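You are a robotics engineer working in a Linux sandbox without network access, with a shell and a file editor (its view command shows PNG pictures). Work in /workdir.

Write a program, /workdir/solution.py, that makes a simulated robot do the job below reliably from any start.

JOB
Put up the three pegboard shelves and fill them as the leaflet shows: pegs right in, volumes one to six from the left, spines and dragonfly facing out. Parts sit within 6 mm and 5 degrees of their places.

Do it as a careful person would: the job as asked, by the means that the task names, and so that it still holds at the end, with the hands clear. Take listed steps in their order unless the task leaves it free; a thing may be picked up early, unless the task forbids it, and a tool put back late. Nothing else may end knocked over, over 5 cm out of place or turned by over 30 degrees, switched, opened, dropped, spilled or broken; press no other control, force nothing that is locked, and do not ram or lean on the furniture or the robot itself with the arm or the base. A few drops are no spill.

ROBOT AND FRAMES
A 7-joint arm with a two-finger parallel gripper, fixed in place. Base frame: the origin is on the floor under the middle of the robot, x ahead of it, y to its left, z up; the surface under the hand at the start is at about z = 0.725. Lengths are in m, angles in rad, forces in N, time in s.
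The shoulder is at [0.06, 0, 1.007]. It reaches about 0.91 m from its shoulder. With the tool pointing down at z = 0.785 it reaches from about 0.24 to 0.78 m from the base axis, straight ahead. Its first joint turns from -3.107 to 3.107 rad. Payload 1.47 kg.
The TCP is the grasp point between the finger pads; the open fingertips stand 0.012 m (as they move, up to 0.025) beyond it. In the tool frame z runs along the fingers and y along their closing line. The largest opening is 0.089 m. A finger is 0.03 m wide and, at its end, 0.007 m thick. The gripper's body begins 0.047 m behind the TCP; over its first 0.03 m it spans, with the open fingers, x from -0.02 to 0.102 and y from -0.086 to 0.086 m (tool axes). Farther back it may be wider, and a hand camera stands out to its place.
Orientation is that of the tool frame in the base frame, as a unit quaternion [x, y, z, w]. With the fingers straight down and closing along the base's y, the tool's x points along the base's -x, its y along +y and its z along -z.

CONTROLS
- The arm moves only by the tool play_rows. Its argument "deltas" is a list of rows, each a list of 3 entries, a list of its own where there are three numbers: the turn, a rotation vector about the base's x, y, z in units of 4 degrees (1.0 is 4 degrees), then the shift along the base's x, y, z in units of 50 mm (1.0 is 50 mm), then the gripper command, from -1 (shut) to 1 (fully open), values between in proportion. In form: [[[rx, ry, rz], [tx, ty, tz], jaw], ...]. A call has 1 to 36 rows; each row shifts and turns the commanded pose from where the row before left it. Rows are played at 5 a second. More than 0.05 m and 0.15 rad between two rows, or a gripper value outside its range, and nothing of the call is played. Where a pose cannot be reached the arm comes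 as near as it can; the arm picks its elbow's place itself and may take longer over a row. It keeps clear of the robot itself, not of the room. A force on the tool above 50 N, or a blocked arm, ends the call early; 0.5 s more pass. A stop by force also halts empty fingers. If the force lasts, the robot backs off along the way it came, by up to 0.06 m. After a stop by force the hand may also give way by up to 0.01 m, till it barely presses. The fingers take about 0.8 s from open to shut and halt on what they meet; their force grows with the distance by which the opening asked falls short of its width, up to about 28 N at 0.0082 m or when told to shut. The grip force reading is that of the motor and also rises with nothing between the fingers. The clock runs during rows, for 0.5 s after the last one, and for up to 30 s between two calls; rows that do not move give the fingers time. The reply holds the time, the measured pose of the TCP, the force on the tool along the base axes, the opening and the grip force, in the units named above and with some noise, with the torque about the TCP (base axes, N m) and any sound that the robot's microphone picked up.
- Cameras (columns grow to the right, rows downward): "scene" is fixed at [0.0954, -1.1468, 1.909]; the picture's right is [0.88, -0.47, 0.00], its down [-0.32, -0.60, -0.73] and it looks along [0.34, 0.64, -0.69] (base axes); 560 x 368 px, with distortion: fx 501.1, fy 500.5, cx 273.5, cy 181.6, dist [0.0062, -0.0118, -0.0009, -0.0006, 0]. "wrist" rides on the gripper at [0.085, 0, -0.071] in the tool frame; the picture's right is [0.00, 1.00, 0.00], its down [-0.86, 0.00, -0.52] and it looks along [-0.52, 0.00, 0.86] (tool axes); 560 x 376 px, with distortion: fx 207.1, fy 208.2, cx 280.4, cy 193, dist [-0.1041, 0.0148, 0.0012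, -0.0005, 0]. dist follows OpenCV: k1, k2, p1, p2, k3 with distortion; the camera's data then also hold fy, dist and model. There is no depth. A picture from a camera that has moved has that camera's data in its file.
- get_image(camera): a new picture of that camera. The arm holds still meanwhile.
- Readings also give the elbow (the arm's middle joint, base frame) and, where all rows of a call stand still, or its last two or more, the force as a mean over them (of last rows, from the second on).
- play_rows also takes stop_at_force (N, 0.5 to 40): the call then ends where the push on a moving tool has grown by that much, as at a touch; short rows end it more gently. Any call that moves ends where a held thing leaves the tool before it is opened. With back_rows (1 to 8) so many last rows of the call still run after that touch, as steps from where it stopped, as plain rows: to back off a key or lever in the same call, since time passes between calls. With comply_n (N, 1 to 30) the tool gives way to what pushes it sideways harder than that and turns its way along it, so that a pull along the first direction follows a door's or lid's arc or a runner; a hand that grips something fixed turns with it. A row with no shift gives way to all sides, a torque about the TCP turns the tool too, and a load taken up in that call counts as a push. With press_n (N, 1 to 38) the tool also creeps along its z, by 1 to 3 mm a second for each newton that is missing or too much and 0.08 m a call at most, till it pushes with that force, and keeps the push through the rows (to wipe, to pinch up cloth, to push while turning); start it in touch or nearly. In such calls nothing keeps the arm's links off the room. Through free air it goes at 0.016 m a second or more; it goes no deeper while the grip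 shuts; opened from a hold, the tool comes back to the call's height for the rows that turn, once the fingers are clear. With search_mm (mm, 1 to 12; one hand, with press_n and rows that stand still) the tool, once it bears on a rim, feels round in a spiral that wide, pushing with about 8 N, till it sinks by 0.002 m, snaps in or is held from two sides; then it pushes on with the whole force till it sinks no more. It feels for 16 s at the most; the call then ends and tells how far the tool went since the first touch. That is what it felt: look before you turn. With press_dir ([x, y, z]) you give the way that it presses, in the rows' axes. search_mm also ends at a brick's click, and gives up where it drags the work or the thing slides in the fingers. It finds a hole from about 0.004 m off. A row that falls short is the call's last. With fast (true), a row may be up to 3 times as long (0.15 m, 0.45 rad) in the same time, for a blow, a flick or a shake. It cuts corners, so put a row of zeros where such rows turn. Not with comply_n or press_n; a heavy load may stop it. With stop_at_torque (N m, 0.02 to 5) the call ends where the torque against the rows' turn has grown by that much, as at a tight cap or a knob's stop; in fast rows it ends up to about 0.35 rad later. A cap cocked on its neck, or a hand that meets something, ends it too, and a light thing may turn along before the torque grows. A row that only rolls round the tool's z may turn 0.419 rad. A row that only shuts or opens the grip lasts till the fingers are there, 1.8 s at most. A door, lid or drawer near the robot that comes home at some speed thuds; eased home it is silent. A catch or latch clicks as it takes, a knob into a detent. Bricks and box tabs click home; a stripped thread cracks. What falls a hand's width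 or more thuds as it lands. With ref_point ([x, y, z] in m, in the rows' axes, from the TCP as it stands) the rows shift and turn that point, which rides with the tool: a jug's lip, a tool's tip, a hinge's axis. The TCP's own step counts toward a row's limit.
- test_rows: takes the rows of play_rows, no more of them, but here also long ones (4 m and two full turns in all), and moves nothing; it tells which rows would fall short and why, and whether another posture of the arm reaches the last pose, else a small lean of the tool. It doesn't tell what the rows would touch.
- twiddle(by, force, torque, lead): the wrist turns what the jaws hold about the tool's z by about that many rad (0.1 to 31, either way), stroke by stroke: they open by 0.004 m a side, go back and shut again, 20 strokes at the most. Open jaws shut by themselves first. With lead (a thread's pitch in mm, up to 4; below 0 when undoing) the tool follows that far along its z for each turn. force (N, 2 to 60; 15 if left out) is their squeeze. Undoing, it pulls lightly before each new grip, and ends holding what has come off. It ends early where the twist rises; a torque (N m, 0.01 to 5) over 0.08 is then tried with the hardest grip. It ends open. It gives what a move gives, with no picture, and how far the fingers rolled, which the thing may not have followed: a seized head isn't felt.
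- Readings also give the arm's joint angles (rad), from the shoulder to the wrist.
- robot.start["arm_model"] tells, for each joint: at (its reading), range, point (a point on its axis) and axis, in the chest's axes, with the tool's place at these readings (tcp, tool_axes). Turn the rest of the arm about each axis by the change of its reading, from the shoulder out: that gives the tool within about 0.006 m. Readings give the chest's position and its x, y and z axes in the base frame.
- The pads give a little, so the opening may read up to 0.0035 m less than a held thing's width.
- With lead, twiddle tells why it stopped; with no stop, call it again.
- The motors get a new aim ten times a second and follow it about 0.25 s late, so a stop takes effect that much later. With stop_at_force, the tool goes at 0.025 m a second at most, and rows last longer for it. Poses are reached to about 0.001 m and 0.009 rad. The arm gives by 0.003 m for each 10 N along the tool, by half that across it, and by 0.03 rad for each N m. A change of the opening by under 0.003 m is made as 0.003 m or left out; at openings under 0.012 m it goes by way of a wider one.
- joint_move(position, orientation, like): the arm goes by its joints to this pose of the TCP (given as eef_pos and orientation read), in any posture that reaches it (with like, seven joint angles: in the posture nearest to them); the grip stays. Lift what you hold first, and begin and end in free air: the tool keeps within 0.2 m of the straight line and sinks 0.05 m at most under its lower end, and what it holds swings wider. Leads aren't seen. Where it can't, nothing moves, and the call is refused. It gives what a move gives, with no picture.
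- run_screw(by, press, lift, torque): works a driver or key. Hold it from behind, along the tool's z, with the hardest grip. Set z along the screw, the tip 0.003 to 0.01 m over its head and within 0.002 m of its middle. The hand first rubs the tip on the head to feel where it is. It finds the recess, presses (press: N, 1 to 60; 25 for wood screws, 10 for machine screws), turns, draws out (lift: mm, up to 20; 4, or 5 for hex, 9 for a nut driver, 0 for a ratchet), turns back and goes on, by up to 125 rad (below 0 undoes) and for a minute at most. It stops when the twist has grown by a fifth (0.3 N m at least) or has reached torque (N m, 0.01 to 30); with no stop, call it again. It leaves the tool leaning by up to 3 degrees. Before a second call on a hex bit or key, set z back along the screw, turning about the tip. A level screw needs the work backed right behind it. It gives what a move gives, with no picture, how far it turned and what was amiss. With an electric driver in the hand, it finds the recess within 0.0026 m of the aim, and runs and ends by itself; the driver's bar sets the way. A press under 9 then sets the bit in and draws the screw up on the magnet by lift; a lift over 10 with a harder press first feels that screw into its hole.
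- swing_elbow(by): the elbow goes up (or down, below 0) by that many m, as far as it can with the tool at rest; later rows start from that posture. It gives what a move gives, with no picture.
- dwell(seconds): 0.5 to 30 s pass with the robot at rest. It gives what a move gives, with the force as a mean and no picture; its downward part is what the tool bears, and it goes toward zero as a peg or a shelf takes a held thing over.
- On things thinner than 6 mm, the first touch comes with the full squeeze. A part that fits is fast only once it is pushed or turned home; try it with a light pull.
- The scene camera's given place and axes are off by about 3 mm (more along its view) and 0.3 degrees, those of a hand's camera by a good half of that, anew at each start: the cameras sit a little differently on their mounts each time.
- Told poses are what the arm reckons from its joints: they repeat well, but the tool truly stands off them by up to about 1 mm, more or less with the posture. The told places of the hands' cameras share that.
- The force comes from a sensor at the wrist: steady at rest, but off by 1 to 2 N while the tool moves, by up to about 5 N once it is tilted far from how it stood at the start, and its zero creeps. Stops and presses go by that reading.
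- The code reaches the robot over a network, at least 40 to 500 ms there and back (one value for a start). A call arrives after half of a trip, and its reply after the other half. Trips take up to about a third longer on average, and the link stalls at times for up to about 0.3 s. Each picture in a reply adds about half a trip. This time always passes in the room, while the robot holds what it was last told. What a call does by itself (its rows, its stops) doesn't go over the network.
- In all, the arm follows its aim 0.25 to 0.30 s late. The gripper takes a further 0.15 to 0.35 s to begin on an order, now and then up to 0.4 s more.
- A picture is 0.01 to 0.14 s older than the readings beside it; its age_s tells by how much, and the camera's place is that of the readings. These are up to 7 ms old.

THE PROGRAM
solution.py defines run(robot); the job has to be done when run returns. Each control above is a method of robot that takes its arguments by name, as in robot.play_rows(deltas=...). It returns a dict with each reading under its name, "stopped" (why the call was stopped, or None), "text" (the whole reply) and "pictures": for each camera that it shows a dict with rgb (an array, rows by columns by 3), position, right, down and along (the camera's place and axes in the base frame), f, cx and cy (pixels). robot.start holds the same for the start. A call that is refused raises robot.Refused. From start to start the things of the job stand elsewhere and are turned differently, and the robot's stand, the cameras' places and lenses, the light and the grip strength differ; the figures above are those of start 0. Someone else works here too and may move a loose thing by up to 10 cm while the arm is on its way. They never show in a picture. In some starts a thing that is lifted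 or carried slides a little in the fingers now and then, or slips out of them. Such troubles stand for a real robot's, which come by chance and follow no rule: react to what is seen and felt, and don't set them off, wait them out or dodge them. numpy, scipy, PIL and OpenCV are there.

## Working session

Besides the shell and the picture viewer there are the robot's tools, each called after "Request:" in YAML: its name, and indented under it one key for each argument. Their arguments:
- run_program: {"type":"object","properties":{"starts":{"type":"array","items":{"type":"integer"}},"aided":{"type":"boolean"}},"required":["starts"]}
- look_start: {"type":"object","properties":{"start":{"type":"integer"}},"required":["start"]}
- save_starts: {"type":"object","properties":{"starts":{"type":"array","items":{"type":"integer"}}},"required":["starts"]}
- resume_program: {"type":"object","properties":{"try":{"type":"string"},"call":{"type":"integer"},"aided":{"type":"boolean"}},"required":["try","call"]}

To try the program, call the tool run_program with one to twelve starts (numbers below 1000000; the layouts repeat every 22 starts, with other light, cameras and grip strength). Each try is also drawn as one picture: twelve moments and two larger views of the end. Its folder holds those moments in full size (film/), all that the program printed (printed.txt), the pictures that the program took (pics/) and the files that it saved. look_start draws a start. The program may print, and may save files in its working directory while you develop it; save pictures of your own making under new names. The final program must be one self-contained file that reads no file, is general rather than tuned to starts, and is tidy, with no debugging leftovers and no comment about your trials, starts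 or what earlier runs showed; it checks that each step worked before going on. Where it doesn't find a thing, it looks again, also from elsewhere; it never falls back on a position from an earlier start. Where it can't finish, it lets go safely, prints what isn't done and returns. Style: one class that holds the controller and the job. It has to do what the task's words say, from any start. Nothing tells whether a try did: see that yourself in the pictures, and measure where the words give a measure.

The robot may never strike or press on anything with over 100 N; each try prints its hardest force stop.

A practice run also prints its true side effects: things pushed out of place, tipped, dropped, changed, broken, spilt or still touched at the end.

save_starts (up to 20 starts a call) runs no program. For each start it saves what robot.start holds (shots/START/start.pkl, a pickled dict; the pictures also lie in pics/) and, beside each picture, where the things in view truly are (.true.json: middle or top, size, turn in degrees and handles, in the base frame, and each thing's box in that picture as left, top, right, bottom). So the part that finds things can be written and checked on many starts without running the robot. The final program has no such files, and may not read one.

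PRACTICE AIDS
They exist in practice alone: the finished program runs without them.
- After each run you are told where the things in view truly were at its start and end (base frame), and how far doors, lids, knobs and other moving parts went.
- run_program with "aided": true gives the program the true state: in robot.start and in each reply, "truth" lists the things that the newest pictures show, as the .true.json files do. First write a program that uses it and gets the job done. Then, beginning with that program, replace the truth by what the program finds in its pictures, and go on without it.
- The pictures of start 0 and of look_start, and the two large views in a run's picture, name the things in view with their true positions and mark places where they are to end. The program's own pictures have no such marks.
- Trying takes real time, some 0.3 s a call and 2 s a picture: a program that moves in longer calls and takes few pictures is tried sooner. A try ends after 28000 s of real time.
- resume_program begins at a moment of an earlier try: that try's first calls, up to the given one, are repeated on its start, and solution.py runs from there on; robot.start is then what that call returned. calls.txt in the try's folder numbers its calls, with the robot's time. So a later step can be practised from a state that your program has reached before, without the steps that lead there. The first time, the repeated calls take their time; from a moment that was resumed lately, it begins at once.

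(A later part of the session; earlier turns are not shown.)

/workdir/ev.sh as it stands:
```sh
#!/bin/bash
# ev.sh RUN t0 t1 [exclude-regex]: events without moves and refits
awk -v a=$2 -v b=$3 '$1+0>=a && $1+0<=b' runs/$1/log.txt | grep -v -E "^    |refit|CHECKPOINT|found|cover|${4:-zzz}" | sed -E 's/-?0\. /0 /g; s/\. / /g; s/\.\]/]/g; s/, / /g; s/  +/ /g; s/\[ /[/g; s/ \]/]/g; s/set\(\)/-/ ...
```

Request:
run_program:
  starts: [135,127,130,120,123,124]
  aided: true

```text
start 135: the program ran to its end; ended at 4548 s after 2206 calls; force stops 0; side effects: dragonfly block was dropped, not set down; volume was dropped, not set down; volume was dropped, not set down; volume was dropped, not set down; volume was dropped, not set down; volume was dropped, not set down; picture: runs/031_start135/film.png
truly, at the start (base frame, m): oak peg middle [0.55, 0.008, 0.746], turned -90.0 degrees; oak peg middle [0.55, -0.038, 0.746], turned -90.0 degrees; short walnut board middle [0.54, -0.325, 0.783], turned 0.0 degrees; oak peg middle [0.55, -0.088, 0.746], turned -90.0 degrees; oak peg middle [0.55, -0.138, 0.746], turned -90.0 degrees; long walnut board middle [0.66, -0.43, 0.783], turned -90.0 degrees; oak peg middle [0.55, -0.188, 0.746], turned -90.0 degrees; oak peg middle [0.55, -0.242, 0.746], turned -90.0 degrees; short walnut board middle [0.54, -0.395, 0.783], turned 0.0 degrees; blue pocket volume middle [0.614, 0.153, 0.79], turned -93.0 degrees; green pocket volume middle [0.642, 0.322, 0.79], turned -94.0 degrees; red pocket volume middle [0.739, 0.106, 0.79], turned -53.0 degrees; cream pocket volume middle [0.552, 0.206, 0.79], turned -75.0 degrees; teal pocket volume middle [0.585, 0.061, 0.79], turned -72.0 degrees; brown pocket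 volume middle [0.611, 0.273, 0.79], turned -85.0 degrees; small black bookend middle [0.432, 0.233, 0.765], turned -110.0 degrees
truly, at the end (base frame, m): oak peg middle [0.777, 0.18, 0.888], turned -89.0 degrees; oak peg middle [0.777, 0.1, 0.888], turned -90.0 degrees; short walnut board middle [0.762, 0.138, 0.9], turned 90.0 degrees; oak peg middle [0.777, 0.02, 0.808], turned -92.0 degrees; oak peg middle [0.777, -0.22, 0.808], turned -90.0 degrees; long walnut board middle [0.762, -0.102, 0.82], turned 90.0 degrees; oak peg middle [0.777, -0.3, 0.968], turned -89.0 degrees; oak peg middle [0.777, -0.381, 0.968], turned -89.0 degrees; short walnut board middle [0.762, -0.342, 0.98], turned 90.0 degrees; blue pocket volume middle [0.762, -0.043, 0.893], turned -90.0 degrees; green pocket volume middle [0.761, -0.066, 0.893], turned -90.0 degrees; red pocket volume middle [0.76, -0.089, 0.893], turned -90.0 degrees; cream pocket volume middle [0.76, -0.111, 0.893], turned -90.0 degrees; teal pocket volume middle [0.76, -0.136, 0.893], turned -90.0 degrees; brown pocket volume middle [0.76, -0.159, 0.893], turned -90.0 degrees; small black bookend middle [0.761, -0.193, 0.868], turned -90.0 degrees
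dropped peg 3
dropped volume 1
the fingers did not get hold of the volume 1
there is no way to take the volume 1 to its place
there is no way to take the volume 1 to its place
dropped volume 2
dropped volume 3
dropped volume 5
the fingers did not get hold of the volume 5
dropped volume 6
dropped plant
dropped frame
All parts are in their places.

start 127: the program crashed; ended at 1103 s after 514 calls; force stops 0; side effects: volume on the floor; picture: runs/031_start127/film.png
truly, at the start (base frame, m): oak peg middle [0.55, 0.008, 0.746], turned -90.0 degrees; oak peg middle [0.55, -0.038, 0.746], turned -90.0 degrees; short walnut board middle [0.54, -0.325, 0.783], turned 0.0 degrees; oak peg middle [0.55, -0.088, 0.746], turned -90.0 degrees; oak peg middle [0.55, -0.138, 0.746], turned -90.0 degrees; long walnut board middle [0.66, -0.43, 0.783], turned -90.0 degrees; oak peg middle [0.55, -0.188, 0.746], turned -90.0 degrees; oak peg middle [0.55, -0.242, 0.746], turned -90.0 degrees; short walnut board middle [0.54, -0.395, 0.783], turned 0.0 degrees; blue pocket volume middle [0.701, 0.16, 0.79], turned -96.0 degrees; green pocket volume middle [0.587, 0.345, 0.79], turned -112.0 degrees; red pocket volume middle [0.649, 0.069, 0.79], turned -89.0 degrees; cream pocket volume middle [0.661, 0.216, 0.79], turned -83.0 degrees; teal pocket volume middle [0.643, 0.114, 0.79], turned -87.0 degrees; brown pocket volume middle [0.702, 0.298, 0.79], turned -95.0 degrees; small black bookend middle [0.496, 0.184, 0.765], turned -169.0 degrees
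truly, at the end (base frame, m): oak peg middle [0.551, 0.009, 0.746], turned -90.0 degrees; oak peg middle [0.55, -0.038, 0.746], turned -90.0 degrees; short walnut board middle [0.54, -0.325, 0.783], turned 0.0 degrees; oak peg middle [0.55, -0.088, 0.746], turned -90.0 degrees; oak peg middle [0.55, -0.138, 0.746], turned -90.0 degrees; long walnut board middle [0.66, -0.43, 0.783], turned -90.0 degrees; oak peg middle [0.55, -0.188, 0.746], turned -90.0 degrees; oak peg middle [0.55, -0.242, 0.746], turned -90.0 degrees; short walnut board middle [0.54, -0.395, 0.783], turned 0.0 degrees; blue pocket volume middle [0.433, -0.567, 0.79], turned -147.0 degrees; green pocket volume middle [0.587, 0.345, 0.79], turned -112.0 degrees; cream pocket volume middle [0.661, 0.216, 0.79], turned -83.0 degrees; teal pocket volume middle [0.643, 0.114, 0.79], turned -87.0 degrees; brown pocket volume middle [0.702, 0.298, 0.79], turned -95.0 degrees; small black bookend middle [0.496, 0.184, 0.765], turned -169.0 degrees; small black bookend middle [0.346, -0.633, 0.765], turned 21.0 degrees
the volume 3 slipped out of the fingers
the volume 3 slipped out of the fingers
the volume 3 was not found
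the volume 3 was not found
dropped volume 1
Traceback (most recent call last):
  File "solution.py", line 2816, in run
    job.work()
    ~~~~~~~~^^
  File "solution.py", line 2733, in work
    while self.attempt(self.step):
          ~~~~~~~~~~~~^^^^^^^^^^^
  File "solution.py", line 2719, in attempt
    return action()
  File "solution.py", line 2710, in step
    self.clear_shelf_room()
    ~~~~~~~~~~~~~~~~~~~~~^^
  File "solution.py", line 2649, in clear_shelf_room
    gap = box_gaps(posed(thing.T, thing.shape.box), room, 0.15).min() if thing.movable else 1
                   ~~~~~^^^^^^^^^^^^^^^^^^^^^^^^^^
  File "solution.py", line 113, in posed
    T = T[..., None, :, :]
        ~^^^^^^^^^^^^^^^^^
TypeError: 'NoneType' object is not subscriptable

start 130: the program ran to its end; ended at 3758 s after 1914 calls; force stops 0; side effects: volume was dropped, not set down; small bookend1 was dropped, not set down; volume was dropped, not set down; small bookend2 was dropped, not set down; volume was dropped, not set down; volume was dropped, not set down; picture: runs/031_start130/film.png
truly, at the start (base frame, m): oak peg middle [0.55, 0.008, 0.746], turned -90.0 degrees; oak peg middle [0.55, -0.038, 0.746], turned -90.0 degrees; short walnut board middle [0.54, -0.325, 0.783], turned 0.0 degrees; oak peg middle [0.55, -0.088, 0.746], turned -90.0 degrees; oak peg middle [0.55, -0.138, 0.746], turned -90.0 degrees; long walnut board middle [0.66, -0.43, 0.783], turned -90.0 degrees; oak peg middle [0.55, -0.188, 0.746], turned -90.0 degrees; oak peg middle [0.55, -0.242, 0.746], turned -90.0 degrees; short walnut board middle [0.54, -0.395, 0.783], turned 0.0 degrees; blue pocket volume middle [0.6, 0.173, 0.79], turned -93.0 degrees; green pocket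 volume middle [0.591, 0.352, 0.79], turned -77.0 degrees; red pocket volume middle [0.74, 0.082, 0.79], turned -110.0 degrees; cream pocket volume middle [0.603, 0.224, 0.79], turned -97.0 degrees; teal pocket volume middle [0.621, 0.089, 0.79], turned -87.0 degrees; brown pocket volume middle [0.695, 0.28, 0.79], turned -94.0 degrees; small black bookend middle [0.525, 0.28, 0.765], turned -79.0 degrees
truly, at the end (base frame, m): oak peg middle [0.777, 0.182, 0.888], turned -91.0 degrees; oak peg middle [0.777, 0.101, 0.888], turned -91.0 degrees; short walnut board middle [0.762, 0.142, 0.9], turned 90.0 degrees; oak peg middle [0.777, 0.022, 0.808], turned -92.0 degrees; oak peg middle [0.777, -0.218, 0.808], turned -92.0 degrees; long walnut board middle [0.762, -0.098, 0.82], turned 90.0 degrees; oak peg middle [0.777, -0.299, 0.968], turned -91.0 degrees; oak peg middle [0.777, -0.379, 0.968], turned -91.0 degrees; short walnut board middle [0.762, -0.338, 0.98], turned 90.0 degrees; blue pocket volume middle [0.763, -0.042, 0.893], turned -90.0 degrees; green pocket volume middle [0.76, -0.064, 0.893], turned -90.0 degrees; red pocket volume middle [0.76, -0.088, 0.893], turned -90.0 degrees; cream pocket volume middle [0.76, -0.11, 0.893], turned -90.0 degrees; teal pocket volume middle [0.76, -0.133, 0.893], turned -90.0 degrees; brown pocket volume middle [0.76, -0.157, 0.893], turned -90.0 degrees; small black bookend middle [0.76, -0.191, 0.868], turned -90.0 degrees
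the plant is not where it was
dropped right board
the right board is not where it was
dropped left bookend
dropped volume 1
something stood in the way
dropped volume 2
the arm found no way there
dropped volume 3
dropped volume 4
dropped volume 6
dropped right bookend
dropped vase
All parts are in their places.

start 120: the program ran to its end; ended at 2015 s after 1063 calls; force stops 0; side effects: none; picture: runs/031_start120/film.png
truly, at the start (base frame, m): oak peg middle [0.55, 0.058, 0.746], turned -90.0 degrees; oak peg middle [0.55, 0.012, 0.746], turned -90.0 degrees; short walnut board middle [0.54, -0.275, 0.783], turned 0.0 degrees; oak peg middle [0.55, -0.038, 0.746], turned -90.0 degrees; oak peg middle [0.55, -0.088, 0.746], turned -90.0 degrees; long walnut board middle [0.66, -0.38, 0.783], turned -90.0 degrees; oak peg middle [0.55, -0.138, 0.746], turned -90.0 degrees; oak peg middle [0.55, -0.192, 0.746], turned -90.0 degrees; short walnut board middle [0.54, -0.345, 0.783], turned 0.0 degrees; blue pocket volume middle [0.549, 0.2, 0.79], turned -89.0 degrees; green pocket volume middle [0.755, 0.313, 0.79], turned -105.0 degrees; red pocket volume middle [0.753, 0.152, 0.79], turned -73.0 degrees; cream pocket volume middle [0.665, 0.216, 0.79], turned -83.0 degrees; teal pocket volume middle [0.551, 0.142, 0.79], turned -107.0 degrees; brown pocket volume middle [0.647, 0.291, 0.79], turned -97.0 degrees; small black bookend middle [0.33, 0.329, 0.765], turned 144.0 degrees
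truly, at the end (base frame, m): oak peg middle [0.777, 0.231, 0.888], turned -90.0 degrees; oak peg middle [0.777, 0.15, 0.888], turned -90.0 degrees; short walnut board middle [0.539, -0.275, 0.783], turned -1.0 degrees; oak peg middle [0.777, 0.071, 0.808], turned -90.0 degrees; oak peg middle [0.55, -0.088, 0.746], turned -90.0 degrees; long walnut board middle [0.66, -0.387, 0.783], turned -90.0 degrees; oak peg middle [0.571, -0.134, 0.748], turned -106.0 degrees; oak peg middle [0.533, -0.21, 0.74], turned 151.0 degrees; short walnut board middle [0.54, -0.345, 0.783], turned 0.0 degrees; blue pocket volume middle [0.549, 0.2, 0.79], turned -89.0 degrees; green pocket volume middle [0.404, -0.488, 0.79], turned -145.0 degrees; red pocket volume middle [0.285, -0.581, 0.79], turned -159.0 degrees; cream pocket volume middle [0.332, -0.725, 0.79], turned 68.0 degrees; teal pocket volume middle [0.463, -0.609, 0.79], turned -147.0 degrees; brown pocket volume middle [0.374, -0.578, 0.79], turned -152.0 degrees; small black bookend middle [0.33, 0.329, 0.765], turned 144.0 degrees
dropped volume 3
the arm found no way there
dropped volume 4
the fingers did not get hold of the volume 4
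the fingers did not get hold of the volume 4
the volume 6 slipped out of the fingers
the fingers did not get hold of the peg 4
the fingers did not get hold of the peg 4
the fingers did not get hold of the peg 4
the fingers did not get hold of the peg 4
the fingers did not get hold of the peg 4
the fingers did not get hold of the peg 4
the fingers did not get hold of the peg 4
the fingers did not get hold of the peg 4
the fingers did not get hold of the peg 4
the fingers did not get hold of the peg 4
the fingers did not get hold of the peg 4
the fingers did not get hold of the peg 4
the fingers did not get hold of the peg 4
the fingers did not get hold of the peg 4
the fingers did not get hold of the peg 4
Not done: peg 4, peg 5, peg 6, long board, left board, right board, left bookend, volume 1, volume 2, volume 3, volume 4, volume 5, volume 6, right bookend, plant, frame, vase

start 123: the program ran to its end; ended at 722 s after 394 calls; force stops 0; side effects: none; picture: runs/031_start123/film.png
truly, at the start (base frame, m): oak peg middle [0.55, 0.158, 0.746], turned -90.0 degrees; oak peg middle [0.55, 0.112, 0.746], turned -90.0 degrees; short walnut board middle [0.54, -0.175, 0.783], turned 0.0 degrees; oak peg middle [0.55, 0.062, 0.746], turned -90.0 degrees; oak peg middle [0.55, 0.012, 0.746], turned -90.0 degrees; long walnut board middle [0.66, -0.28, 0.783], turned -90.0 degrees; oak peg middle [0.55, -0.038, 0.746], turned -90.0 degrees; oak peg middle [0.55, -0.092, 0.746], turned -90.0 degrees; short walnut board middle [0.54, -0.245, 0.783], turned 0.0 degrees; blue pocket volume middle [0.611, 0.303, 0.79], turned -91.0 degrees; green pocket volume middle [0.592, 0.469, 0.79], turned -95.0 degrees; red pocket volume middle [0.661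, 0.22, 0.79], turned -95.0 degrees; cream pocket volume middle [0.609, 0.36, 0.79], turned -105.0 degrees; teal pocket volume middle [0.624, 0.262, 0.79], turned -90.0 degrees; brown pocket volume middle [0.76, 0.453, 0.79], turned -97.0 degrees; small black bookend middle [0.526, 0.258, 0.765], turned -172.0 degrees
truly, at the end (base frame, m): oak peg middle [0.777, 0.331, 0.888], turned -91.0 degrees; oak peg middle [0.777, 0.251, 0.888], turned -91.0 degrees; short walnut board middle [0.54, -0.175, 0.783], turned 0.0 degrees; oak peg middle [0.774, 0.172, 0.808], turned -92.0 degrees; oak peg middle [0.777, -0.069, 0.808], turned -91.0 degrees; long walnut board middle [0.66, -0.28, 0.783], turned -90.0 degrees; oak peg middle [0.777, -0.149, 0.968], turned -91.0 degrees; oak peg middle [0.552, -0.137, 0.735], turned 99.0 degrees; short walnut board middle [0.54, -0.245, 0.783], turned 0.0 degrees; blue pocket volume middle [0.611, 0.303, 0.79], turned -91.0 degrees; green pocket volume middle [0.592, 0.469, 0.79], turned -95.0 degrees; red pocket volume middle [0.375, -0.51, 0.79], turned -148.0 degrees; cream pocket volume middle [0.609, 0.36, 0.79], turned -105.0 degrees; teal pocket volume middle [0.624, 0.262, 0.79], turned -90.0 degrees; brown pocket volume middle [0.76, 0.453, 0.79], turned -97.0 degrees; small black bookend middle [0.526, 0.258, 0.765], turned -172.0 degrees
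dropped peg 6
there is no way to take the peg 6 to its place
there is no way to take the peg 6 to its place
there is no way to take the peg 6 to its place
there is no way to take the peg 6 to its place
Not done: peg 6, long board, left board, right board, left bookend, volume 1, volume 2, volume 3, volume 4, volume 5, volume 6, right bookend, plant, frame, vase

start 124: the program ran to its end; ended at 6475 s after 3313 calls; force stops 0; side effects: volume was dropped, not set down; jade plant was dropped, not set down; volume was dropped, not set down; volume was dropped, not set down; volume was dropped, not set down; board right was dropped, not set down; picture: runs/031_start124/film.png
truly, at the start (base frame, m): oak peg middle [0.55, 0.108, 0.746], turned -90.0 degrees; oak peg middle [0.55, 0.062, 0.746], turned -90.0 degrees; short walnut board middle [0.54, -0.225, 0.783], turned 0.0 degrees; oak peg middle [0.55, 0.012, 0.746], turned -90.0 degrees; oak peg middle [0.55, -0.038, 0.746], turned -90.0 degrees; long walnut board middle [0.66, -0.33, 0.783], turned -90.0 degrees; oak peg middle [0.55, -0.088, 0.746], turned -90.0 degrees; oak peg middle [0.55, -0.142, 0.746], turned -90.0 degrees; short walnut board middle [0.54, -0.295, 0.783], turned 0.0 degrees; blue pocket volume middle [0.544, 0.265, 0.79], turned -97.0 degrees; green pocket volume middle [0.59, 0.424, 0.79], turned -93.0 degrees; red pocket volume middle [0.647, 0.17, 0.79], turned -88.0 degrees; cream pocket volume middle [0.581, 0.312, 0.79], turned -95.0 degrees; teal pocket volume middle [0.623, 0.222, 0.79], turned -91.0 degrees; brown pocket volume middle [0.733, 0.376, 0.79], turned -124.0 degrees; small black bookend middle [0.437, 0.359, 0.765], turned 40.0 degrees
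truly, at the end (base frame, m): oak peg middle [0.777, 0.282, 0.888], turned -91.0 degrees; oak peg middle [0.777, 0.202, 0.888], turned -91.0 degrees; short walnut board middle [0.76, 0.243, 0.9], turned 89.0 degrees; oak peg middle [0.775, 0.122, 0.808], turned -92.0 degrees; oak peg middle [0.777, -0.12, 0.808], turned -90.0 degrees; long walnut board middle [0.762, 0.001, 0.82], turned 90.0 degrees; oak peg middle [0.777, -0.2, 0.968], turned -90.0 degrees; oak peg middle [0.777, -0.279, 0.968], turned -90.0 degrees; short walnut board middle [0.762, -0.239, 0.98], turned -90.0 degrees; blue pocket volume middle [0.764, 0.06, 0.893], turned -90.0 degrees; green pocket volume middle [0.761, 0.036, 0.893], turned -90.0 degrees; red pocket volume middle [0.76, 0.013, 0.893], turned -90.0 degrees; cream pocket volume middle [0.76, -0.01, 0.893], turned -90.0 degrees; teal pocket volume middle [0.761, -0.034, 0.893], turned -90.0 degrees; brown pocket volume middle [0.761, -0.058, 0.893], turned -90.0 degrees; small black bookend middle [0.763, 0.091, 0.868], turned 90.0 degrees
dropped right bookend
the left board cannot be put there as it is held
the left board slipped out of the fingers
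dropped right board
the volume 3 is not where it was
dropped volume 3
the fingers did not get hold of the right board
the fingers did not get hold of the left bookend
the fingers did not get hold of the left bookend
the fingers did not get hold of the left bookend
the fingers did not get hold of the left bookend
the fingers did not get hold of the left bookend
dropped volume 6
dropped volume 1
the volume 2 slipped out of the fingers
dropped volume 2
the volume 2 slipped out of the fingers
the volume 3 slipped out of the fingers
dropped volume 4
the arm found no way there
the volume 4 slipped out of the fingers
the fingers did not get hold of the volume 4
the fingers did not get hold of the volume 4
dropped volume 5
the volume 5 cannot be put there as it is held
the right bookend slipped out of the fingers
the right bookend slipped out of the fingers
dropped plant
the plant was not found
there is no way to take the plant to its place
there is no way to take the plant to its place
Not done: plant
```

```bash
cd /workdir; ./ev.sh 031_start127 0 700 "zzz" 200 | head -70; cat mont.py | head -30; cat m2.py
```

```text
67.6 pegboard [0.8144 -0.0995 0.725] -0.0005582140285289546 [0.0018 -0.0004 0.003 -0.0018 0.0028 0.0012] [0.09496554 0.00441893 -0.09938447]
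67.6 plan left bookend ({'volume 3'} 22.3 [0.314 -0.749] 'aside' [0.0 0.0 26.0] 'straight' [0.0 0.0 1.0] 0.033 [-17.0 -1.0 2.0] [0.51 0.77 -0.37])
67.6 plan volume 3 (- 4.8 [0.374 -0.599] 'aside' [0.0 0.0 0.0] 'straight' [0.0 0.0 1.0] 0.016 [-0.0 0.0 51.0] [0.0 0.0 -1.0])
111.3 learn volume 3 [-0.1 0 0] 0.33 0.37  red p [-0.1 -0.3 0] yaw 0 tilt 0
115.4 grip volume 3 1 0.65 0.65 [0 0 0 0 1 0]  red p [0.3 0.1 1.1] yaw 0 tilt 0
119.5 TROUBLE the volume 3 slipped out of the fingers
119.5 SEEK volume 3 [0.662 -0.04 0.955]
127.9 AUDIT red  [0.742 0.012 0.774] -94.0 90 nearest volume 5 [100 -102 -16] 
145.1 sighted [0.741 0.013 0.77] 0.58 0.55
163.6 FOUND volume 3 [0.742 0.013 0.77] up [-1 0 -0] 0.57 [1 0 -0.04 0 1]  red p [0.5 -0.7 4] yaw 23 tilt 90
163.6 plan left bookend ({'volume 3'} 21.6 [0.284 -0.569] 'aside' [0.0 0.0 26.0] 'straight' [0.0 0.0 1.0] 0.033 [-17.0 -1.0 2.0] [0.51 0.77 -0.37])
163.6 plan volume 3 None
163.6 plan volume 3 (- 3.8 [0.374 -0.599] 'aside' [0.0 0.0 0.0] 'straight' [-1.0 -0.0 -0.0] 0.016 [-9.0 0.0 -0.0] [-0.0 -0.0 -1.0])
198.5 learn volume 3 [1.8 -0.1 0] 0.44 0.44  red p [-1.1 0 4] yaw -20 tilt 90
202.0 AUDIT red  [0.733 0.012 0.938] -94.0 79 nearest volume 3 [-2 1 4] HELD
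202.0 grip volume 3 1 0.72 0.71 [0 0 0 0 0 0]  red p [-1.6 0.5 3.8] yaw -6 tilt 79
208.1 AUDIT red  [0.37 -0.589 0.938] -152.0 79 nearest volume 3 [0 2 4] HELD
208.1 grip volume 3 1 0.72 0.43 [-1 1 -2 1 1 0]  red p [-0.5 1.7 4.5] yaw 0 tilt 79
221.0 released off [0.4 -0.2 -4.1 -0.1 -0.1 0.2]
242.9 REMEASURE volume 3 [-2 4 0 0 0 -0] up [-1 0 -0] 0.65  red p [1.5 -2.4 0] yaw -7 tilt 90
242.9 plan volume 3 (- 15.3 [0.344 -0.689] 'aside' [0.0 0.0 0.0] 'straight' [0.0 0.0 1.0] 0.016 [-18.0 0.0 42.0] [0.0 0.0 -1.0])
271.9 learn volume 3 [-0.2 0.3 0] 0.45 0.45  red p [1.2 -1.5 0] yaw 3 tilt 90
277.0 grip volume 3 1 0.75 0.71 [0 0 -1 1 1 0]  red p [1.2 -1.5 0.5] yaw 1 tilt 74
277.0 refused [-0.83 0.37 -0.62 1.17 -0.16 -0.03 1.41] [0.285 -0.68 1.47]
288.2 TROUBLE the volume 3 slipped out of the fingers
289.4 SEEK volume 3 [0.227 -0.762 0.908]
293.7 AUDIT red  [-0.008 -0.827 0.011] 28.0 90 nearest volume 5 [-650 -941 -779] 
594.1 SEEK volume 3 [0.227 -0.762 0.908]
"""python mont.py RUN cols t1 t2 ... [crop=x0,x1,y0,y1] [k=scale]: wrist pictures nearest to the given times"""
import sys,glob,viz,cv2,numpy as np
run='runs/'+sys.argv[1]; c=int(sys.argv[2])
fs=sorted(glob.glob(run+'/pics/*.png'),key=lambda f:int(f.split('/')[-1].split('_')[0])); fs=[f for f in fs if '/000_' not in f]
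ts=np.array([float(l.split()[1]) for l in open(run+'/calls.txt') if 'get_image' in l])[-len(fs):]
o=dict(a.split('=') for a in sys.argv[3:] if '=' in a); ims=[]
for t in [float(a) for a in sys.argv[3:] if '=' not in a]:
    f=fs[np.abs(ts-t).argmin()]; im=cv2.imread(f)[:,:,::-1].copy(); im=cv2.resize(im,(560,376))
    if 'crop' in o: x0,x1,y0,y1=map(int,o['crop'].split(',')); im=im[y0:y1,x0:x1]
    k=float(o.get('k',1)); im=cv2.resize(im,None,fx=k,fy=k,interpolation=cv2.INTER_CUBIC if k>1 else cv2.INTER_AREA)
    cv2.putText(im,f.split('/')[-1][:3]+' %d'%t,(5,15),0,0.5,(255,0,0),1); ims.append(im)
viz.save('tmp/m.png',viz.grid(ims,c))
import sys,subprocess,cv2,numpy as np
ims=[]
for a in sys.argv[2:]:
    r,t=a.split(':'); subprocess.run(['python','mont.py',r.replace('_','_start'),'1',t]); ims.append(cv2.imread('tmp/m.png'))
c=int(sys.argv[1]); ims+=[ims[0]*0]*(-len(ims)%c)
cv2.imwrite('tmp/m.png',np.vstack([np.hstack(ims[k:k+c]) for k in range(0,len(ims),c)]))
```

```bash
cd /workdir && sed -n 1,509p src/a_head.py
```

```text
"""Puts up three pegboard shelves and fills them as the leaflet shows.

Everything is found with the wrist camera by fitting edge models of the parts.
Motions are planned against a world of boxes, and each step is checked by eye
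or by touch before the next one begins.

A pose is a 4x4 matrix. A box is a pose whose last row holds its half sizes.
A part's own frame lies at its middle and matches the pegboard's frame when
the part is in its place: x into the pegboard, y to the left, z up.
"""
import functools
import heapq
import itertools
from types import SimpleNamespace as Record

import cv2
import numpy as np
from scipy.optimize import linear_sum_assignment, linprog
from scipy.spatial.transform import Rotation

MM = 0.001
DEG = np.pi / 180
TABLE = 0.725
TABLE_EDGE = -0.618
CELL = 0.002
VOXEL = 0.004
OPENING = 0.0889
CRUISE = 0.93
PAD = 0.009
LEVER = 0.3
SAG = 2 * DEG
WRIST = 0.275
EASY_REACH = 0.665
FULL_REACH = 0.72
ARM_MARGIN = 0.008
EX, EY, EZ = np.eye(3)
AXES = EX, EY, EZ, -EX, -EY, -EZ


def unit(v):
    return v / (np.linalg.norm(v, axis=-1, keepdims=True) + 1e-12)


def shift(x=0.0, y=0.0, z=0.0):
    T = np.eye(4)
    T[:3, 3] = x if np.ndim(x) else (x, y, z)
    return T


def turn(rotvec):
    T = np.eye(4)
    T[:3, :3] = Rotation.from_rotvec(rotvec).as_matrix()
    return T


def inverse(T):
    out = np.eye(4)
    out[:3, :3] = T[:3, :3].T
    out[:3, 3] = -T[:3, :3].T @ T[:3, 3]
    return out


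def twisted(T, twist):
    """The pose shifted by twist[:3] and turned about its origin by twist[3:]."""
    out = turn(twist[3:]) @ T
    out[:3, 3] = T[:3, 3] + twist[:3]
    return out


def twist_between(A, B):
    return np.r_[B[:3, 3] - A[:3, 3], Rotation.from_matrix(B[:3, :3] @ A[:3, :3].T).as_rotvec()]


def carried(T, points):
    return points @ T[:3, :3].T + T[:3, 3]


def heading(T):
    return np.arctan2(T[1, 0], T[0, 0])


def slant(tilt, yaw=0.0):
    """The tool leaning from straight down toward the yaw, camera on the far side."""
    return turn(EZ * yaw) @ turn(-EY * tilt) @ np.diag([1.0, -1.0, -1.0, 1.0])


def attitude(down):
    """The least turn that makes a direction point down."""
    axis = np.cross(down, -EZ)
    return turn((unit(axis) if axis.any() else EX) * np.arccos(-unit(down)[2]))


def moved(T, x=0.0, y=0.0, z=0.0):
    return shift(x, y, z) @ T


def raised(T, height):
    """The pose, lifted to the height if it is lower."""
    return moved(T, z=max(0.0, height - T[2, 3]))


def boxes_mm(*spans):
    """Boxes from rows of x0, x1, y0, y1, z0, z1 in mm."""
    spans = np.array(spans, float).reshape(-1, 3, 2) * MM
    out = np.tile(np.eye(4), (len(spans), 1, 1))
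    out[:, :3, 3] = spans.mean(2)
    out[:, 3, :3] = np.abs(np.diff(spans)[..., 0]) / 2
    return out


def posed(T, boxes):
    """The boxes carried to a pose, or to each of a stack of poses."""
    T = T[..., None, :, :]
    out = np.empty(np.broadcast_shapes(T.shape, boxes.shape))
    out[..., :3, :] = T[..., :3, :3] @ boxes[..., :3, :]
    out[..., :3, 3] += T[..., :3, 3]
    out[..., 3, :] = boxes[..., 3, :]
    return out


def corners(box):
    return carried(box, np.array(list(itertools.product((-1, 1), repeat=3))) * box[3, :3])


def box_gaps(first, second, far=0.05):
    """For each box of second, its least distance from the boxes of first, up to far."""
    first = first.reshape(-1, 4, 4)
    offset = np.einsum('bji,abj->abi', second[:, :3, :3], first[:, None, :3, 3] - second[:, :3, 3])
    rough = np.linalg.norm(np.maximum(np.abs(offset) - second[:, 3, :3], 0), axis=2)
    a, b = np.nonzero(rough - np.linalg.norm(first[:, 3, :3], axis=1)[:, None] < far)
    t, ha, hb = offset[a, b], first[a, 3, :3], second[b, 3, :3]
    R = second[b, :3, :3].transpose(0, 2, 1) @ first[a, :3, :3]
    A = np.abs(R)
    along_b = np.abs(t) - hb - np.einsum('nij,nj->ni', A, ha)
    along_a = np.abs(np.einsum('nij,ni->nj', R, t)) - ha - np.einsum('nij,ni->nj', A, hb)
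    u, v = [1, 2, 0], [2, 0, 1]
    across = (np.abs(t[:, v, None] * R[:, u] - t[:, u, None] * R[:, v])
              - hb[:, u, None] * A[:, v] - hb[:, v, None] * A[:, u]
              - ha[:, None, u] * A[:, :, v] - ha[:, None, v] * A[:, :, u])
    gap = np.where(A < 0.9999, across / np.sqrt(np.maximum(1 - R * R, 1e-6)), -1).max((1, 2), initial=-1)
    for along in (along_a, along_b):
        apart = np.linalg.norm(np.maximum(along, 0), axis=1)
        gap = np.maximum(gap, np.where(apart > 0, apart, along.max(1, initial=-1)))
    out = np.full(len(second), far)
    np.minimum.at(out, b, gap)
    return out


def sight(eye, points, boxes):
    """What share of the way from the eye to each of the points is free of the boxes."""
    origin = np.einsum('bji,bj->bi', boxes[:, :3, :3], eye - boxes[:, :3, 3])[:, None]
    ray = (points - eye) @ boxes[:, :3, :3] + 1e-12
    reach = boxes[:, None, 3, :3] / np.abs(ray)
    enter, leave = (-origin / ray - reach).max(2), (-origin / ray + reach).min(2)
    return np.where((enter < leave) & (enter > 0), enter, 1).min(0, initial=1)


def edge(a, b, n1, n2, smooth=False, step=6.0):
    """Samples of an edge given in mm: point, direction, two face normals, smoothness."""
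    a, b = np.array(a, float), np.array(b, float)
    count = max(1, int(round(np.linalg.norm(b - a) / step)))
    points = a + (np.arange(count)[:, None] + 0.5) / count * (b - a)
    return np.c_[points * MM, np.tile(np.r_[unit(b - a), n1, n2, smooth], (count, 1))]


def showing(edges, toward, least):
    """Which edge samples show from the given directions, and along which lines they then run."""
    first, second, smooth = (edges[:, 6:9] * toward).sum(1), (edges[:, 9:12] * toward).sum(1), edges[:, 12] > 0
    contour = unit(np.cross(edges[:, 6:9] + edges[:, 9:12], toward))
    return (np.where(smooth, first * second < 0, np.maximum(first, second) > least),
            np.where(smooth[:, None], contour, edges[:, 3:6]))


def outline(points, normal, step=6.0):
    """Edge samples of a closed figure drawn on a face."""
    return np.vstack([edge(a, b, normal, normal, step=step) for a, b in zip(points, np.roll(points, -1, 0))])


def prism(profile, depth, step=6.0):
    """Edge samples of a profile (y, z; anticlockwise) drawn out along x."""
    ring = np.c_[np.zeros(len(profile)), profile]
    following = np.roll(ring, -1, 0)
    normals = unit(np.cross(following - ring, EX))
    end, parts = EX * depth / 2, []
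    for a, b, n, before in zip(ring, following, normals, np.roll(normals, 1, 0)):
        parts.append(edge(a - end, a + end, n, before, n @ before > 0.9, step))
        parts += [edge(a + side * end, b + side * end, n, side * EX, step=step) for side in (-1, 1)]
    return np.vstack(parts)


def cuboid(x, y, z, step=6.0):
    return prism(np.array([(-y, -z), (y, -z), (y, z), (-y, z)]) / 2, x, step)


def lathe(profile, sides=24, step=4.0):
    """Edge samples of a profile (radius, z; from the foot up) turned about z."""
    profile = np.array(profile, float)
    slopes = unit(np.diff(profile, axis=0))
    half, parts = np.pi / sides, []

    def at(angle, radius, z):
        return np.array([radius * np.cos(angle), radius * np.sin(angle), z])

    for angle, k in itertools.product(np.arange(sides) * 2 * half, range(1, len(slopes))):
        (dr0, dz0), (dr, dz) = slopes[k - 1], slopes[k]
        parts.append(edge(at(angle - half, *profile[k]), at(angle + half, *profile[k]),
                          at(angle, dz0, -dr0), at(angle, dz, -dr), dr0 * dr + dz0 * dz > 0.7, 20))
        if abs(dz) > 0.1:
            parts.append(edge(at(angle, *profile[k]), at(angle, *profile[k + 1]),
                              at(angle - half, dz, -dr), at(angle + half, dz, -dr), True, step))
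    return np.vstack(parts)


def circle(radius, count):
    angles = np.arange(count) * 2 * np.pi / count
    return radius * np.c_[np.cos(angles), np.sin(angles)]


def grid_mm(xs, ys, zs):
    return np.array(list(itertools.product(xs, ys, zs)), float) * MM


def mark(xs, ys, zs, plain_zs, normal, contrast):
    """A print on a face: points on it, points beside it, the face's normal, and by how much the print is lighter."""
    return grid_mm(xs, ys, zs), grid_mm(xs, ys, plain_zs), normal, contrast


def part_kind(size, edges, patches, top=None, yaws=(0,), slack=(6, 5), rest=None, height=None, marks=()):
    """A kind of part, given in mm and degrees.

    patches: surface points and their normal, by name, for colour checks.
    marks: the prints that tell which way round it is.
    top: height, length and width of the rectangle that it shows from above.
    yaws, slack: the turns to try at a spot, and the range of the fit from each.
    rest, height: its attitude and the height of its middle as it is handed out.
    """
    x, y, z = np.array(size) / 2
    return Record(half=np.array([x, y, z]) * MM, box=boxes_mm((-x, x, -y, y, -z, z)), edges=edges, patches=patches,
                  top=top and np.array(top) * MM, yaws=np.array(yaws) * DEG, slack=(slack[0] * MM, slack[1] * DEG),
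                  rest=np.eye(4) if rest is None else rest, height=(height or z) * MM, marks=marks)


def board_kind(length, groove):
    notch = [(-11, -8), (-6, -3), (6, -3), (11, -8)]
    profile = [(y + dy, z) for y in (-groove, groove) for dy, z in notch]
    profile += [(length / 2, -8), (length / 2, 8), (-length / 2, 8), (-length / 2, -8)]
    return part_kind((105, length, 16), prism(np.array(profile, float), 105, 8),
                     {'body': (grid_mm([-52], range(-60, 61, 15), [2]), -EX)}, top=(111, length, 16), yaws=(0, 180),
                     slack=(6, 2), rest=turn(-EZ * np.pi / 2) @ turn(EY * np.pi / 2), height=58.5)


def book_edges():
    """The covers, which are open at the fore-edge, and the three faces of the page block."""
    covers = cuboid(90, 22, 130, 8)
    parts = [covers[(covers[:, 0] < 0.0449) | (np.abs(covers[:, 4]) < 0.5)]]
    for s in (-1, 1):
        parts += [edge((-42.5, y, 63 * s), (43, y, 63 * s), s * EZ, s * EZ, step=5) for y in (-9, 9)]
        parts += [edge((-42.5, -8, 63 * s), (-42.5, 8, 63 * s), s * EZ, s * EZ, step=2.5),
                  edge((43, -8, 63 * s), (43, 8, 63 * s), s * EZ, EX, step=2),
                  edge((43, 9 * s, -63), (43, 9 * s, 63), EX, EX, step=8)]
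    return np.vstack(parts)


QUARTER = np.linspace(0, np.pi / 2, 15)
CORE = grid_mm((-6, 0, 6), (-6, 0, 6), [0])
KINDS = {
    'peg': part_kind(
        (147, 19, 19), lathe([(0, -73.5), (7.3, -73.5), (9.5, -70), (9.5, 70), (7.3, 73.5), (0, 73.5)],
                             step=8)[:, [2, 0, 1, 5, 3, 4, 8, 6, 7, 11, 9, 10, 12]],
        {'body': (grid_mm(range(-60, 61, 15), [0], [0]), None)}, top=(21, 147, 19), slack=(6, 3), height=21),
    'short board': board_kind(150, 40),
    'long board': board_kind(290, 120),
    'book': part_kind(
        (90, 22, 130),
        book_edges(),
        {'body': (grid_mm(range(-35, 36, 10), (-3, 3), [63]), EZ),
         'left': (grid_mm((-35, -20, 20, 35), [11], (-20, 0, 45, 55)), EY),
         'right': (grid_mm((-35, -20, 20, 35), [-11], (-20, 0, 45, 55)), -EY),
         'spine': (grid_mm([-45], (-4, 0, 4), range(-30, 56, 8)), -EX),
         'pages': (grid_mm([43], (-4, 0, 4), range(-30, 56, 8)), EX)}, top=(128, 86, 19),
        marks=(mark([-45], (-3, 0, 3), (32, 36, 40, 44, -52, -55, -58), (-32, -36, -40, -44, 52, 55, 58), -EX, 0.2),
               mark(range(-26, 27, 3), [-11], (28, 30, 32), (0, 42, 46), -EY, 0.12))),
    'bookend': part_kind(
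        (48, 40, 80), prism(np.vstack([(-20, -40), np.c_[40 * np.cos(QUARTER) - 20, 80 * np.sin(QUARTER) - 40]]), 48, 5),
        {'body': (np.vstack([CORE * 2 - (0, 0.002, z) for z in (0, 0.02)]), None)},
        yaws=range(0, 360, 30), slack=(14, 17)),
    'frame': part_kind(
        (22, 68, 88),
        np.vstack([cuboid(22, 68, 88, 5),
                   outline([(-11, -27.5, -37.5), (-11, 27.5, -37.5), (-11, 27.5, 37.5), (-11, -27.5, 37.5)], -EX)]),
        {'body': (grid_mm((-4, 4), range(-24, 25, 12), [44]), EZ)}, top=(88, 68, 22), yaws=(90, 270),
        marks=(mark([-11], (-14, -11, -8, 8, 11, 14), (2, 4, 8, 10), (-8, -6, 19, 21), -EX, -0.1),)),
    'vase': part_kind(
        (46, 46, 95), lathe([(0, -47.5), (16.5, -47.5), (22.7, -34), (23, -10), (10.7, 22), (10.7, 43), (11.5, 47),
                             (8, 47.5), (0, 0)]),
        {'body': (np.vstack([CORE * 2 - (0, 0, z) for z in (0.01, 0.025)]), None)}, slack=(16, 0)),
    'plant': part_kind(
        (49, 49, 80), lathe([(0, -40), (18.5, -40), (24.7, 10), (0, 10)]),
        {'body': (CORE * 2 - (0, 0, 0.025), None), 'leaves': (CORE + (0, 0, 0.028), None)}, slack=(16, 0)),
}


def grasp(point, tilt, yaw, width, cost):
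    """A way to hold a part, given in mm and degrees: the tool's pose in the part's frame."""
    return Record(T=shift(np.array(point) * MM) @ slant(tilt * DEG, yaw * DEG), width=width * MM, cost=cost)


def lead(tilt):
    """How far, in mm, a finger's foremost corner stands ahead of the TCP."""
    return 24 * np.sin(tilt * DEG) + 15.5 * np.cos(tilt * DEG)


def board_grasps(offsets):
    """Holds by the front edge, with the fingers on the two faces."""
    return [Record(T=shift(x * MM, y * MM) @ turn(EZ * yaw * DEG) @ turn(EY * np.pi / 2) @ turn(EZ * roll * DEG),
                   width=0.016, cost=abs(yaw) / 40 + abs(y) / 25 + cost)
            for x, cost in ((-23, 0), (-37, 1.5)) for y in offsets for yaw in (0, 15, -15, 30, -30) for roll in (90, -90)]


# The holds with which a part can be put in its place.
FINAL_GRASPS = {
    'peg': [grasp((-17, 0, 13), tilt, 0, 19, abs(tilt - 48) / 15) for tilt in (40, 48, 56)],
    'short board': board_grasps([0]),
    'long board': board_grasps([0, -20, 20, -40, 40]),
    'book': [grasp((-15 - lead(tilt), 0, z), tilt, 0, 22, abs(tilt - 25) / 40 + (z - 34) / 15)
             for tilt in (5, 18, 30, 45, 58) for z in (34, 46)],
    'bookend': [grasp((-17 * way, -1, z), tilt, 90 - 90 * way, 39, abs(tilt - 56) / 30 + (z + 6) / 15)
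                for way in (1, -1) for tilt, z in ((45, -6), (56, -6), (68, -6), (45, 4), (56, 4), (68, 2), (75, 4))],
    'frame': [grasp((-5, 0, z), tilt, 0, 68, abs(tilt - 52) / 30 + z / 20) for tilt in (52, 62) for z in (2, 16)],
    'vase': [grasp((-4, 0, z), tilt, 0, 22, cost) for tilt, z, cost in ((50, 46, 0), (60, 42, 0.3), (72, 38, 0.8),
                                                                        (38, 48, 0.3))],
    'plant': [grasp((-7, 0, z), tilt, 0, 48, cost) for tilt, z, cost in ((55, 0, 0), (65, -2, 0.3), (42, 2, 0.3))],
}
# Where else a part may be pinched: the fingers' closing line, the width along it, and the pads' middle with its cost.
PINCHES = {
    'peg': [(EY, 19, {(0, 0, 0): 0})],
    'short board': [(EZ, 16, {(0, 0, 0): 0, (-25, 0, 0): 0.5, (25, 0, 0): 0.5, (0, -50, 0): 1, (0, 50, 0): 1})],
    'long board': [(EZ, 16, {(x, y, 0): abs(y) / 25 + 0.3 for x in (-20, 20) for y in (-30, 0, 30)})],
    'book': [(EY, 22, {(x, 0, z): abs(x) / 50 + {0: 0, 42: 0.6, 65: 3}[abs(z)]
                       for x in (-26, 0, 26) for z in (-42, 0, 42, 65)})],
    'bookend': [(EX, 48, {(0, -4, -12): 0, (0, -5, 8): 0.7}), (EY, 39, {(0, -1, -14): 0.7, (0, -2, 4): 2})],
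    'frame': [(EY, 68, {(0, 0, 0): 0, (0, 0, 22): 0.4, (0, 0, -22): 0.4}),
              (EX, 22, {(0, 0, 0): 0, (0, 0, 22): 0.4, (0, -22, 22): 1, (0, 22, 22): 1})],
    'vase': [(EY, 23, {(0, 0, 39): 0.3}), (EY, 46, {(0, 0, -12): 0.6})],
    'plant': [(EY, 48, {(0, 0, -4): 0})],
}
# How far, in degrees and either way, the closing fingers may turn and tip a part that cannot be taken square.
TWISTS = {'book': ((12, 0), (24, 0), (20, 12), (28, 22)), 'bookend': ((14, 0), (26, 0)), 'frame': ((12, 0), (24, 0))}
# Where a part is set down when the fingers have no room at its place, to be pushed home from there:
# mm toward the pegboard, mm along its own y, and the cost.
STANDOFFS = {'book': ((-34, 0, 3), (-42, 0, 4)), 'bookend': ((0, 30, 3), (-20, 30, 5))}
# By how much the fingers open wider than a part: if there is room, and where there is little.
ROOMS = (0.016, 0.010, 0.006)
# Where, in turn, a peg's tip feels for its hole: to the left and up.
PECKS = np.vstack([(0, 0), circle(2.6, 4)[[3, 1, 0, 2]], circle(5, 10)]) * MM
# Turns about its own z that leave a part looking the same.
SYMMETRY = {'peg': 2, 'short board': 2, 'long board': 2, 'vase': 18, 'plant': 18}
# The directions that can point down when a part rests on a level surface.
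STANCES = dict.fromkeys(KINDS, (-EZ, EZ, -EX, EX, -EY, EY)) | {
    'peg': (-EZ,), 'bookend': (-EZ, -EY, -EX, EX, unit(EY + 0.28 * EZ)), 'vase': (-EZ, EX, unit(EX + 0.2 * EZ)),
    'plant': (-EZ, unit(EX - 0.12 * EZ))}
# The stances by way of which a fallen part is stood up, by their cost.
STOPOVERS = {'book': {9: (EX, -EX), 18: (EZ,)}, 'frame': {9: (EX, EY, -EY), 18: (EZ, -EX)}, 'bookend': {9: (-EY, EX, -EX)}}
# The turns, in degrees, with which a thing may be put on a free spot, and their costs.
ANY_YAW = {yaw: abs(yaw) / 180 for yaw in range(-135, 181, 45)}
# The top edges of the pegboard's feet, against which a lying slab can be tipped up; x points over the foot.
KERBS = [shift(-0.162, y * MM, 0.008) @ turn(EZ * yaw * DEG) for y, yaw in ((135, -90), (95, 90), (-95, -90), (-135, 90))]
# How the tool may lean and be rolled, in degrees, as it drags a thing by its top and as it shoves one by its rim.
DRAG_LEANS = ((0, 0), (20, 0), (0, 180), (20, 180), (40, 0), (55, 0), (48, 90), (48, -90), (68, 0), (60, 90), (60, -90))
SHOVE_LEANS = ((0, 0), (0, 180), (20, 0), (20, 180), (-25, 0), (-25, 180), (35, 0), (35, 180))
# The opening at which two fingertips move a lying slab, and the steps in which such a move is planned.
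SPREAD = 0.046
STRIDE = 0.008
# Half turns that leave the box round a part as it is, and the parts whose outline they keep.
FLIPS = [np.eye(4)] + [turn(axis * np.pi) for axis in (EX, EY, EZ)]
SLABS = ('book', 'frame', 'short board', 'long board')
ROUND = ('vase', 'plant')
# The directions into which edges in space are sorted.
LINES = np.vstack([np.c_[circle(np.cos(rise * DEG), count), np.full(count, np.sin(rise * DEG))][:used]
                   for rise, count, used in ((0, 24, 12), (25, 14, 14), (52, 9, 9), (90, 1, 1))])
ALL_MOVES = np.diag([0.004] * 3 + [4 * DEG] * 3)
COVERS = {f'volume {k + 1}': np.log(colour) for k, colour in enumerate(
    ((45, 65, 125), (50, 95, 62), (145, 45, 45), (205, 195, 165), (35, 115, 115), (95, 62, 45)))}
PALE_VOLUME = 'volume 4'

# The leaflet, step by step: name, kind, place of the middle in the pegboard's frame (mm), turn (degrees).
LEAFLET = (
    [(f'peg {k + 1}', 'peg', (-37.5, y, z), 0)
     for k, (y, z) in enumerate(((280, 165), (200, 165), (120, 85), (-120, 85), (-200, 245), (-280, 245)))]
    + [('long board', 'long board', (-53.5, 0, 97.5), 0), ('left board', 'short board', (-53.5, 240, 177.5), 0),
       ('right board', 'short board', (-53.5, -240, 257.5), 0), ('left bookend', 'bookend', (-53, 90, 145.5), 0)]
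    + [(f'volume {k + 1}', 'book', (-53, 58 - 23.2 * k, 170.5), 0) for k in range(6)]
    + [('right bookend', 'bookend', (-53, -90, 145.5), 180), ('plant', 'plant', (-53.5, -240, 305.5), 0),
       ('frame', 'frame', (-38, 270, 229.5), 0), ('vase', 'vase', (-58.4, 200, 233), 0)])

HOLE_ROWS = 85 + 80 * np.arange(3)
HOLE_COLUMNS = 80 * np.arange(8) - 280
PEGBOARD_EDGES = np.vstack([outline(np.c_[np.zeros(12), circle(10.2, 12) + (y, z)], -EX)
                            for y in HOLE_COLUMNS for z in HOLE_ROWS])

# The fixed surroundings in the pegboard's frame: the pegboard, its two feet, the wall to its left
# with the window sill, the wall behind it, and the leaflet's easel.
FURNITURE = np.concatenate([
    boxes_mm((0, 40, -320, 320, 0, 331), (-206, 0, 94, 136, 0, 8), (-206, 0, -136, -94, 0, 8),
             (-1500, 400, 494, 700, 0, 1200), (-1500, -375, 412, 500, 135, 195), (130, 400, -1200, 500, 0, 1200)),
    posed(shift(-0.125, 0, 0) @ turn(EY * 37 * DEG), boxes_mm((0, 120, -820, -315, 0, 330)))])
TABLE_TOP = boxes_mm((TABLE_EDGE / MM - 2, 400, -1500, 800, -125, 0))
# The room that parts may take up before they have been seen, and where a lost one may lie.
CLUTTER = boxes_mm((-620, 100, -600, 490, 0, 135))
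LITTER = boxes_mm((-670, 0, -900, 490, 0, 35))
# What holds a peg or a board as it is handed out, in the part's frame.
HOLDERS = {'peg': boxes_mm((-47, -33, -27, 27, -21, -4), (33, 47, -27, 27, -21, -4)),
           'short board': boxes_mm(*[(26, 58.5, -17, 17, z, z + 13) for z in (-21, 8)]),
           'long board': boxes_mm(*[(26, 58.5, y - 17, y + 17, z, z + 13) for y in (-60, 60) for z in (-21, 8)])}
# Flat areas that have not the table's colour: the mat, and the floor beyond the table's front edge.
NOT_TABLE = boxes_mm((-620, 130, -1200, -508, 0, 3), (-1500, -612, -1200, 500, -2, 1))

# The robot's own stand, shoulder and post, and its links as (joint that carries it, joint at its origin,
# joint axes that are its y and z, extent).
OWN_BASE = boxes_mm((-200, 190, -170, 170, 0, 745), (-30, 150, -90, 90, 745, 930), (-150, -65, 125, 215, 745, 1800))
ARM_LINKS = [(3, 3, 3, 4, (-60, 60, -100, 100, -60, 60)), (4, 4, 5, 4, (-52, 52, -52, 52, -330, -130)),
             (4, 4, 5, 4, (-48, 48, -92, 92, -130, 48)), (5, 4, 5, 6, (-122, 45, -48, 48, -70, 45))]
# How far, in m, a way through the air may be drawn up and in toward the robot.
DETOURS = ((0, 0), (0.03, 0.03), (0, 0.08), (0.07, 0.07), (0.03, 0.15), (0.12, 0.04), (0.12, 0.15), (0.2, 0.2))
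# From where the table, a shelf and a single thing are looked at: degrees round them and from above.
TABLE_SIDES = ((-55, 35), (-55, 12), (0, 5), (55, 12), (55, 35), (0, 40))
SHELF_SIDES = ((-35, 30), (-20, 55), (0, 20), (20, 55), (35, 30))
CLOSE_SIDES = ((-50, 38), (0, 45), (50, 38))
SETBACKS = 30
HAND_MARGINS = np.array([1.5, 1.5, 2] * 2 + [4] * 8) * MM
CAMERA = np.array([0.085, 0, -0.071])


def hand_boxes(width):
    """The gripper in the tool frame at an opening: six finger boxes, then its body, then the camera."""
    w = width / MM / 2
    tip = np.interp(2 * w, (0, 22, 44, 66, 89), (25, 24.2, 22, 18, 12))
    wide = np.interp(2 * w, (0, 22, 44, 89), (50, 60, 70, 86))
    fingers = [span for s in (-1, 1) for span in (
        (-15.5, 15.5, s * w, s * (w + 7.5), tip - 12, tip),
        (-15.5, 15.5, s * w, s * (w + 13), tip - 42, tip - 12),
        (-12, 12, s * (w + 1), s * (w + 20), -50, tip - 42))]
    return boxes_mm(*fingers, (-9, 9, -w - 33, w + 33, -60, tip - 55), (-9, 9, -wide, wide, -88, -52),
                    (-25, 25, -50, 50, -70, -47), (-37, 37, -50, 50, -155, -70), (-60, -37, -18, 18, -122, -84),
                    (-42, 42, -56, 42, -235, -155), (35, 90, -12, 12, -132, -95), (76, 107, -22, 22, -102, -66))


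def foremost(T, way, width=0.0):
    """The middle of that part of the fingertips that leads as a tool turned like T goes one way, from the TCP."""
    tips = corners(boxes_mm((-15.5, 15.5, -7.5, 7.5, 0, 0))[0]) + EZ * (0.025 - 0.08 * width)
    tips = tips @ T[:3, :3].T
    return tips[tips @ way > (tips @ way).max() - 0.002].mean(0)


@functools.lru_cache(maxsize=None)
def downs(kind):
    """Directions in a part's frame that stand for all ways in which it can lean."""
    if kind == 'peg':
        return np.insert(circle(1, 48)[:13], 1, 0, axis=1)
    if kind in ROUND:
        return np.insert(circle(1, 36)[:19, ::-1], 0, 0, axis=1)
    count = 500 if kind in SLABS else 220
    z, angle = np.linspace(-1, 1, count), np.arange(count) * np.pi * (3 - np.sqrt(5))
    found = np.c_[np.sqrt(1 - z * z)[:, None] * np.c_[np.cos(angle), np.sin(angle)], z]
    return found[(found[:, :2] >= 0).all(1)] if kind in SLABS else found


def body_gap(hold, kind):
    """How far the gripper's body stays off the box round the part that it holds."""
    return box_gaps(posed(hold.T, hand_boxes(hold.width)[7:]), KINDS[kind].box)[0]


@functools.lru_cache(maxsize=None)
def grasps(kind, final):
    """The final holds of a kind, or those and its pinches from all sides, each as deep as the gripper allows."""
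    found = [hold for hold in FINAL_GRASPS[kind] if body_gap(hold, kind) > 0.003]
    for line, width, middles in () if final else PINCHES[kind]:
        for middle, angle, roll in itertools.product(middles, np.arange(0, 360, 15) * DEG, (0, np.pi)):
            T = shift(np.array(middle) * MM) @ turn(line * angle) @ turn(np.cross(EY, line) * np.pi / 2) @ turn(EZ * roll)
            holds = (Record(T=T @ shift(z=-PAD - back), width=width * MM, cost=middles[middle] + 15 * back)
                     for back in np.arange(0, 0.021 if middle != (0, 0, 0) or width > 30 else 0.04, 0.004))
            found += itertools.islice((hold for hold in holds if body_gap(hold, kind) > 0.009), 1)
    return found


@functools.lru_cache(maxsize=None)
def scoops(kind):
    """The ways to take a lying slab by a free rim: one finger goes under the rim and lifts it before the two shut.

    up: the face that lies uppermost. entry: the tool's pose at the rim. lean: how the slab is moved by the lifting.
    """
    half, found = KINDS[kind].half, []
    thick = 2 * half.min()
    for up, into, side, overlap, roll in itertools.product(AXES, AXES, (0, -0.5, 0.5, -1, 1), (0.026, 0.019, 0.013), (1, -1)):
        if 2 * half @ np.abs(up) > thick or up @ into:
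            continue
        across, hinge = np.cross(up, into), (into - up) * half
        aside = side * min(half @ np.abs(across) - 0.014, 0.05)
        rim = (-into - up) * half + across * aside
        T = shift(rim + up * thick / 2 + into * (overlap - 0.024))
        T[:3, :3] = np.c_[across * roll, up * roll, into]
        hold = Record(T=T, width=thick)
        for angle in np.arange(0, 41, 10) * DEG:
            lean = shift(hinge) @ turn(across * angle) @ shift(-hinge)
            width = (overlap - 0.003) * np.tan(angle) + thick / np.cos(angle)
            entry = moved(lean @ T, rim - carried(lean, rim) + lean[:3, :3] @ up * (width - thick) / 2)
            found.append(Record(hold=hold, up=up, entry=entry, lean=lean, width=width,
                                cost=0.1 / overlap - 3.4 + 40 * abs(aside) + angle))
    return found
```

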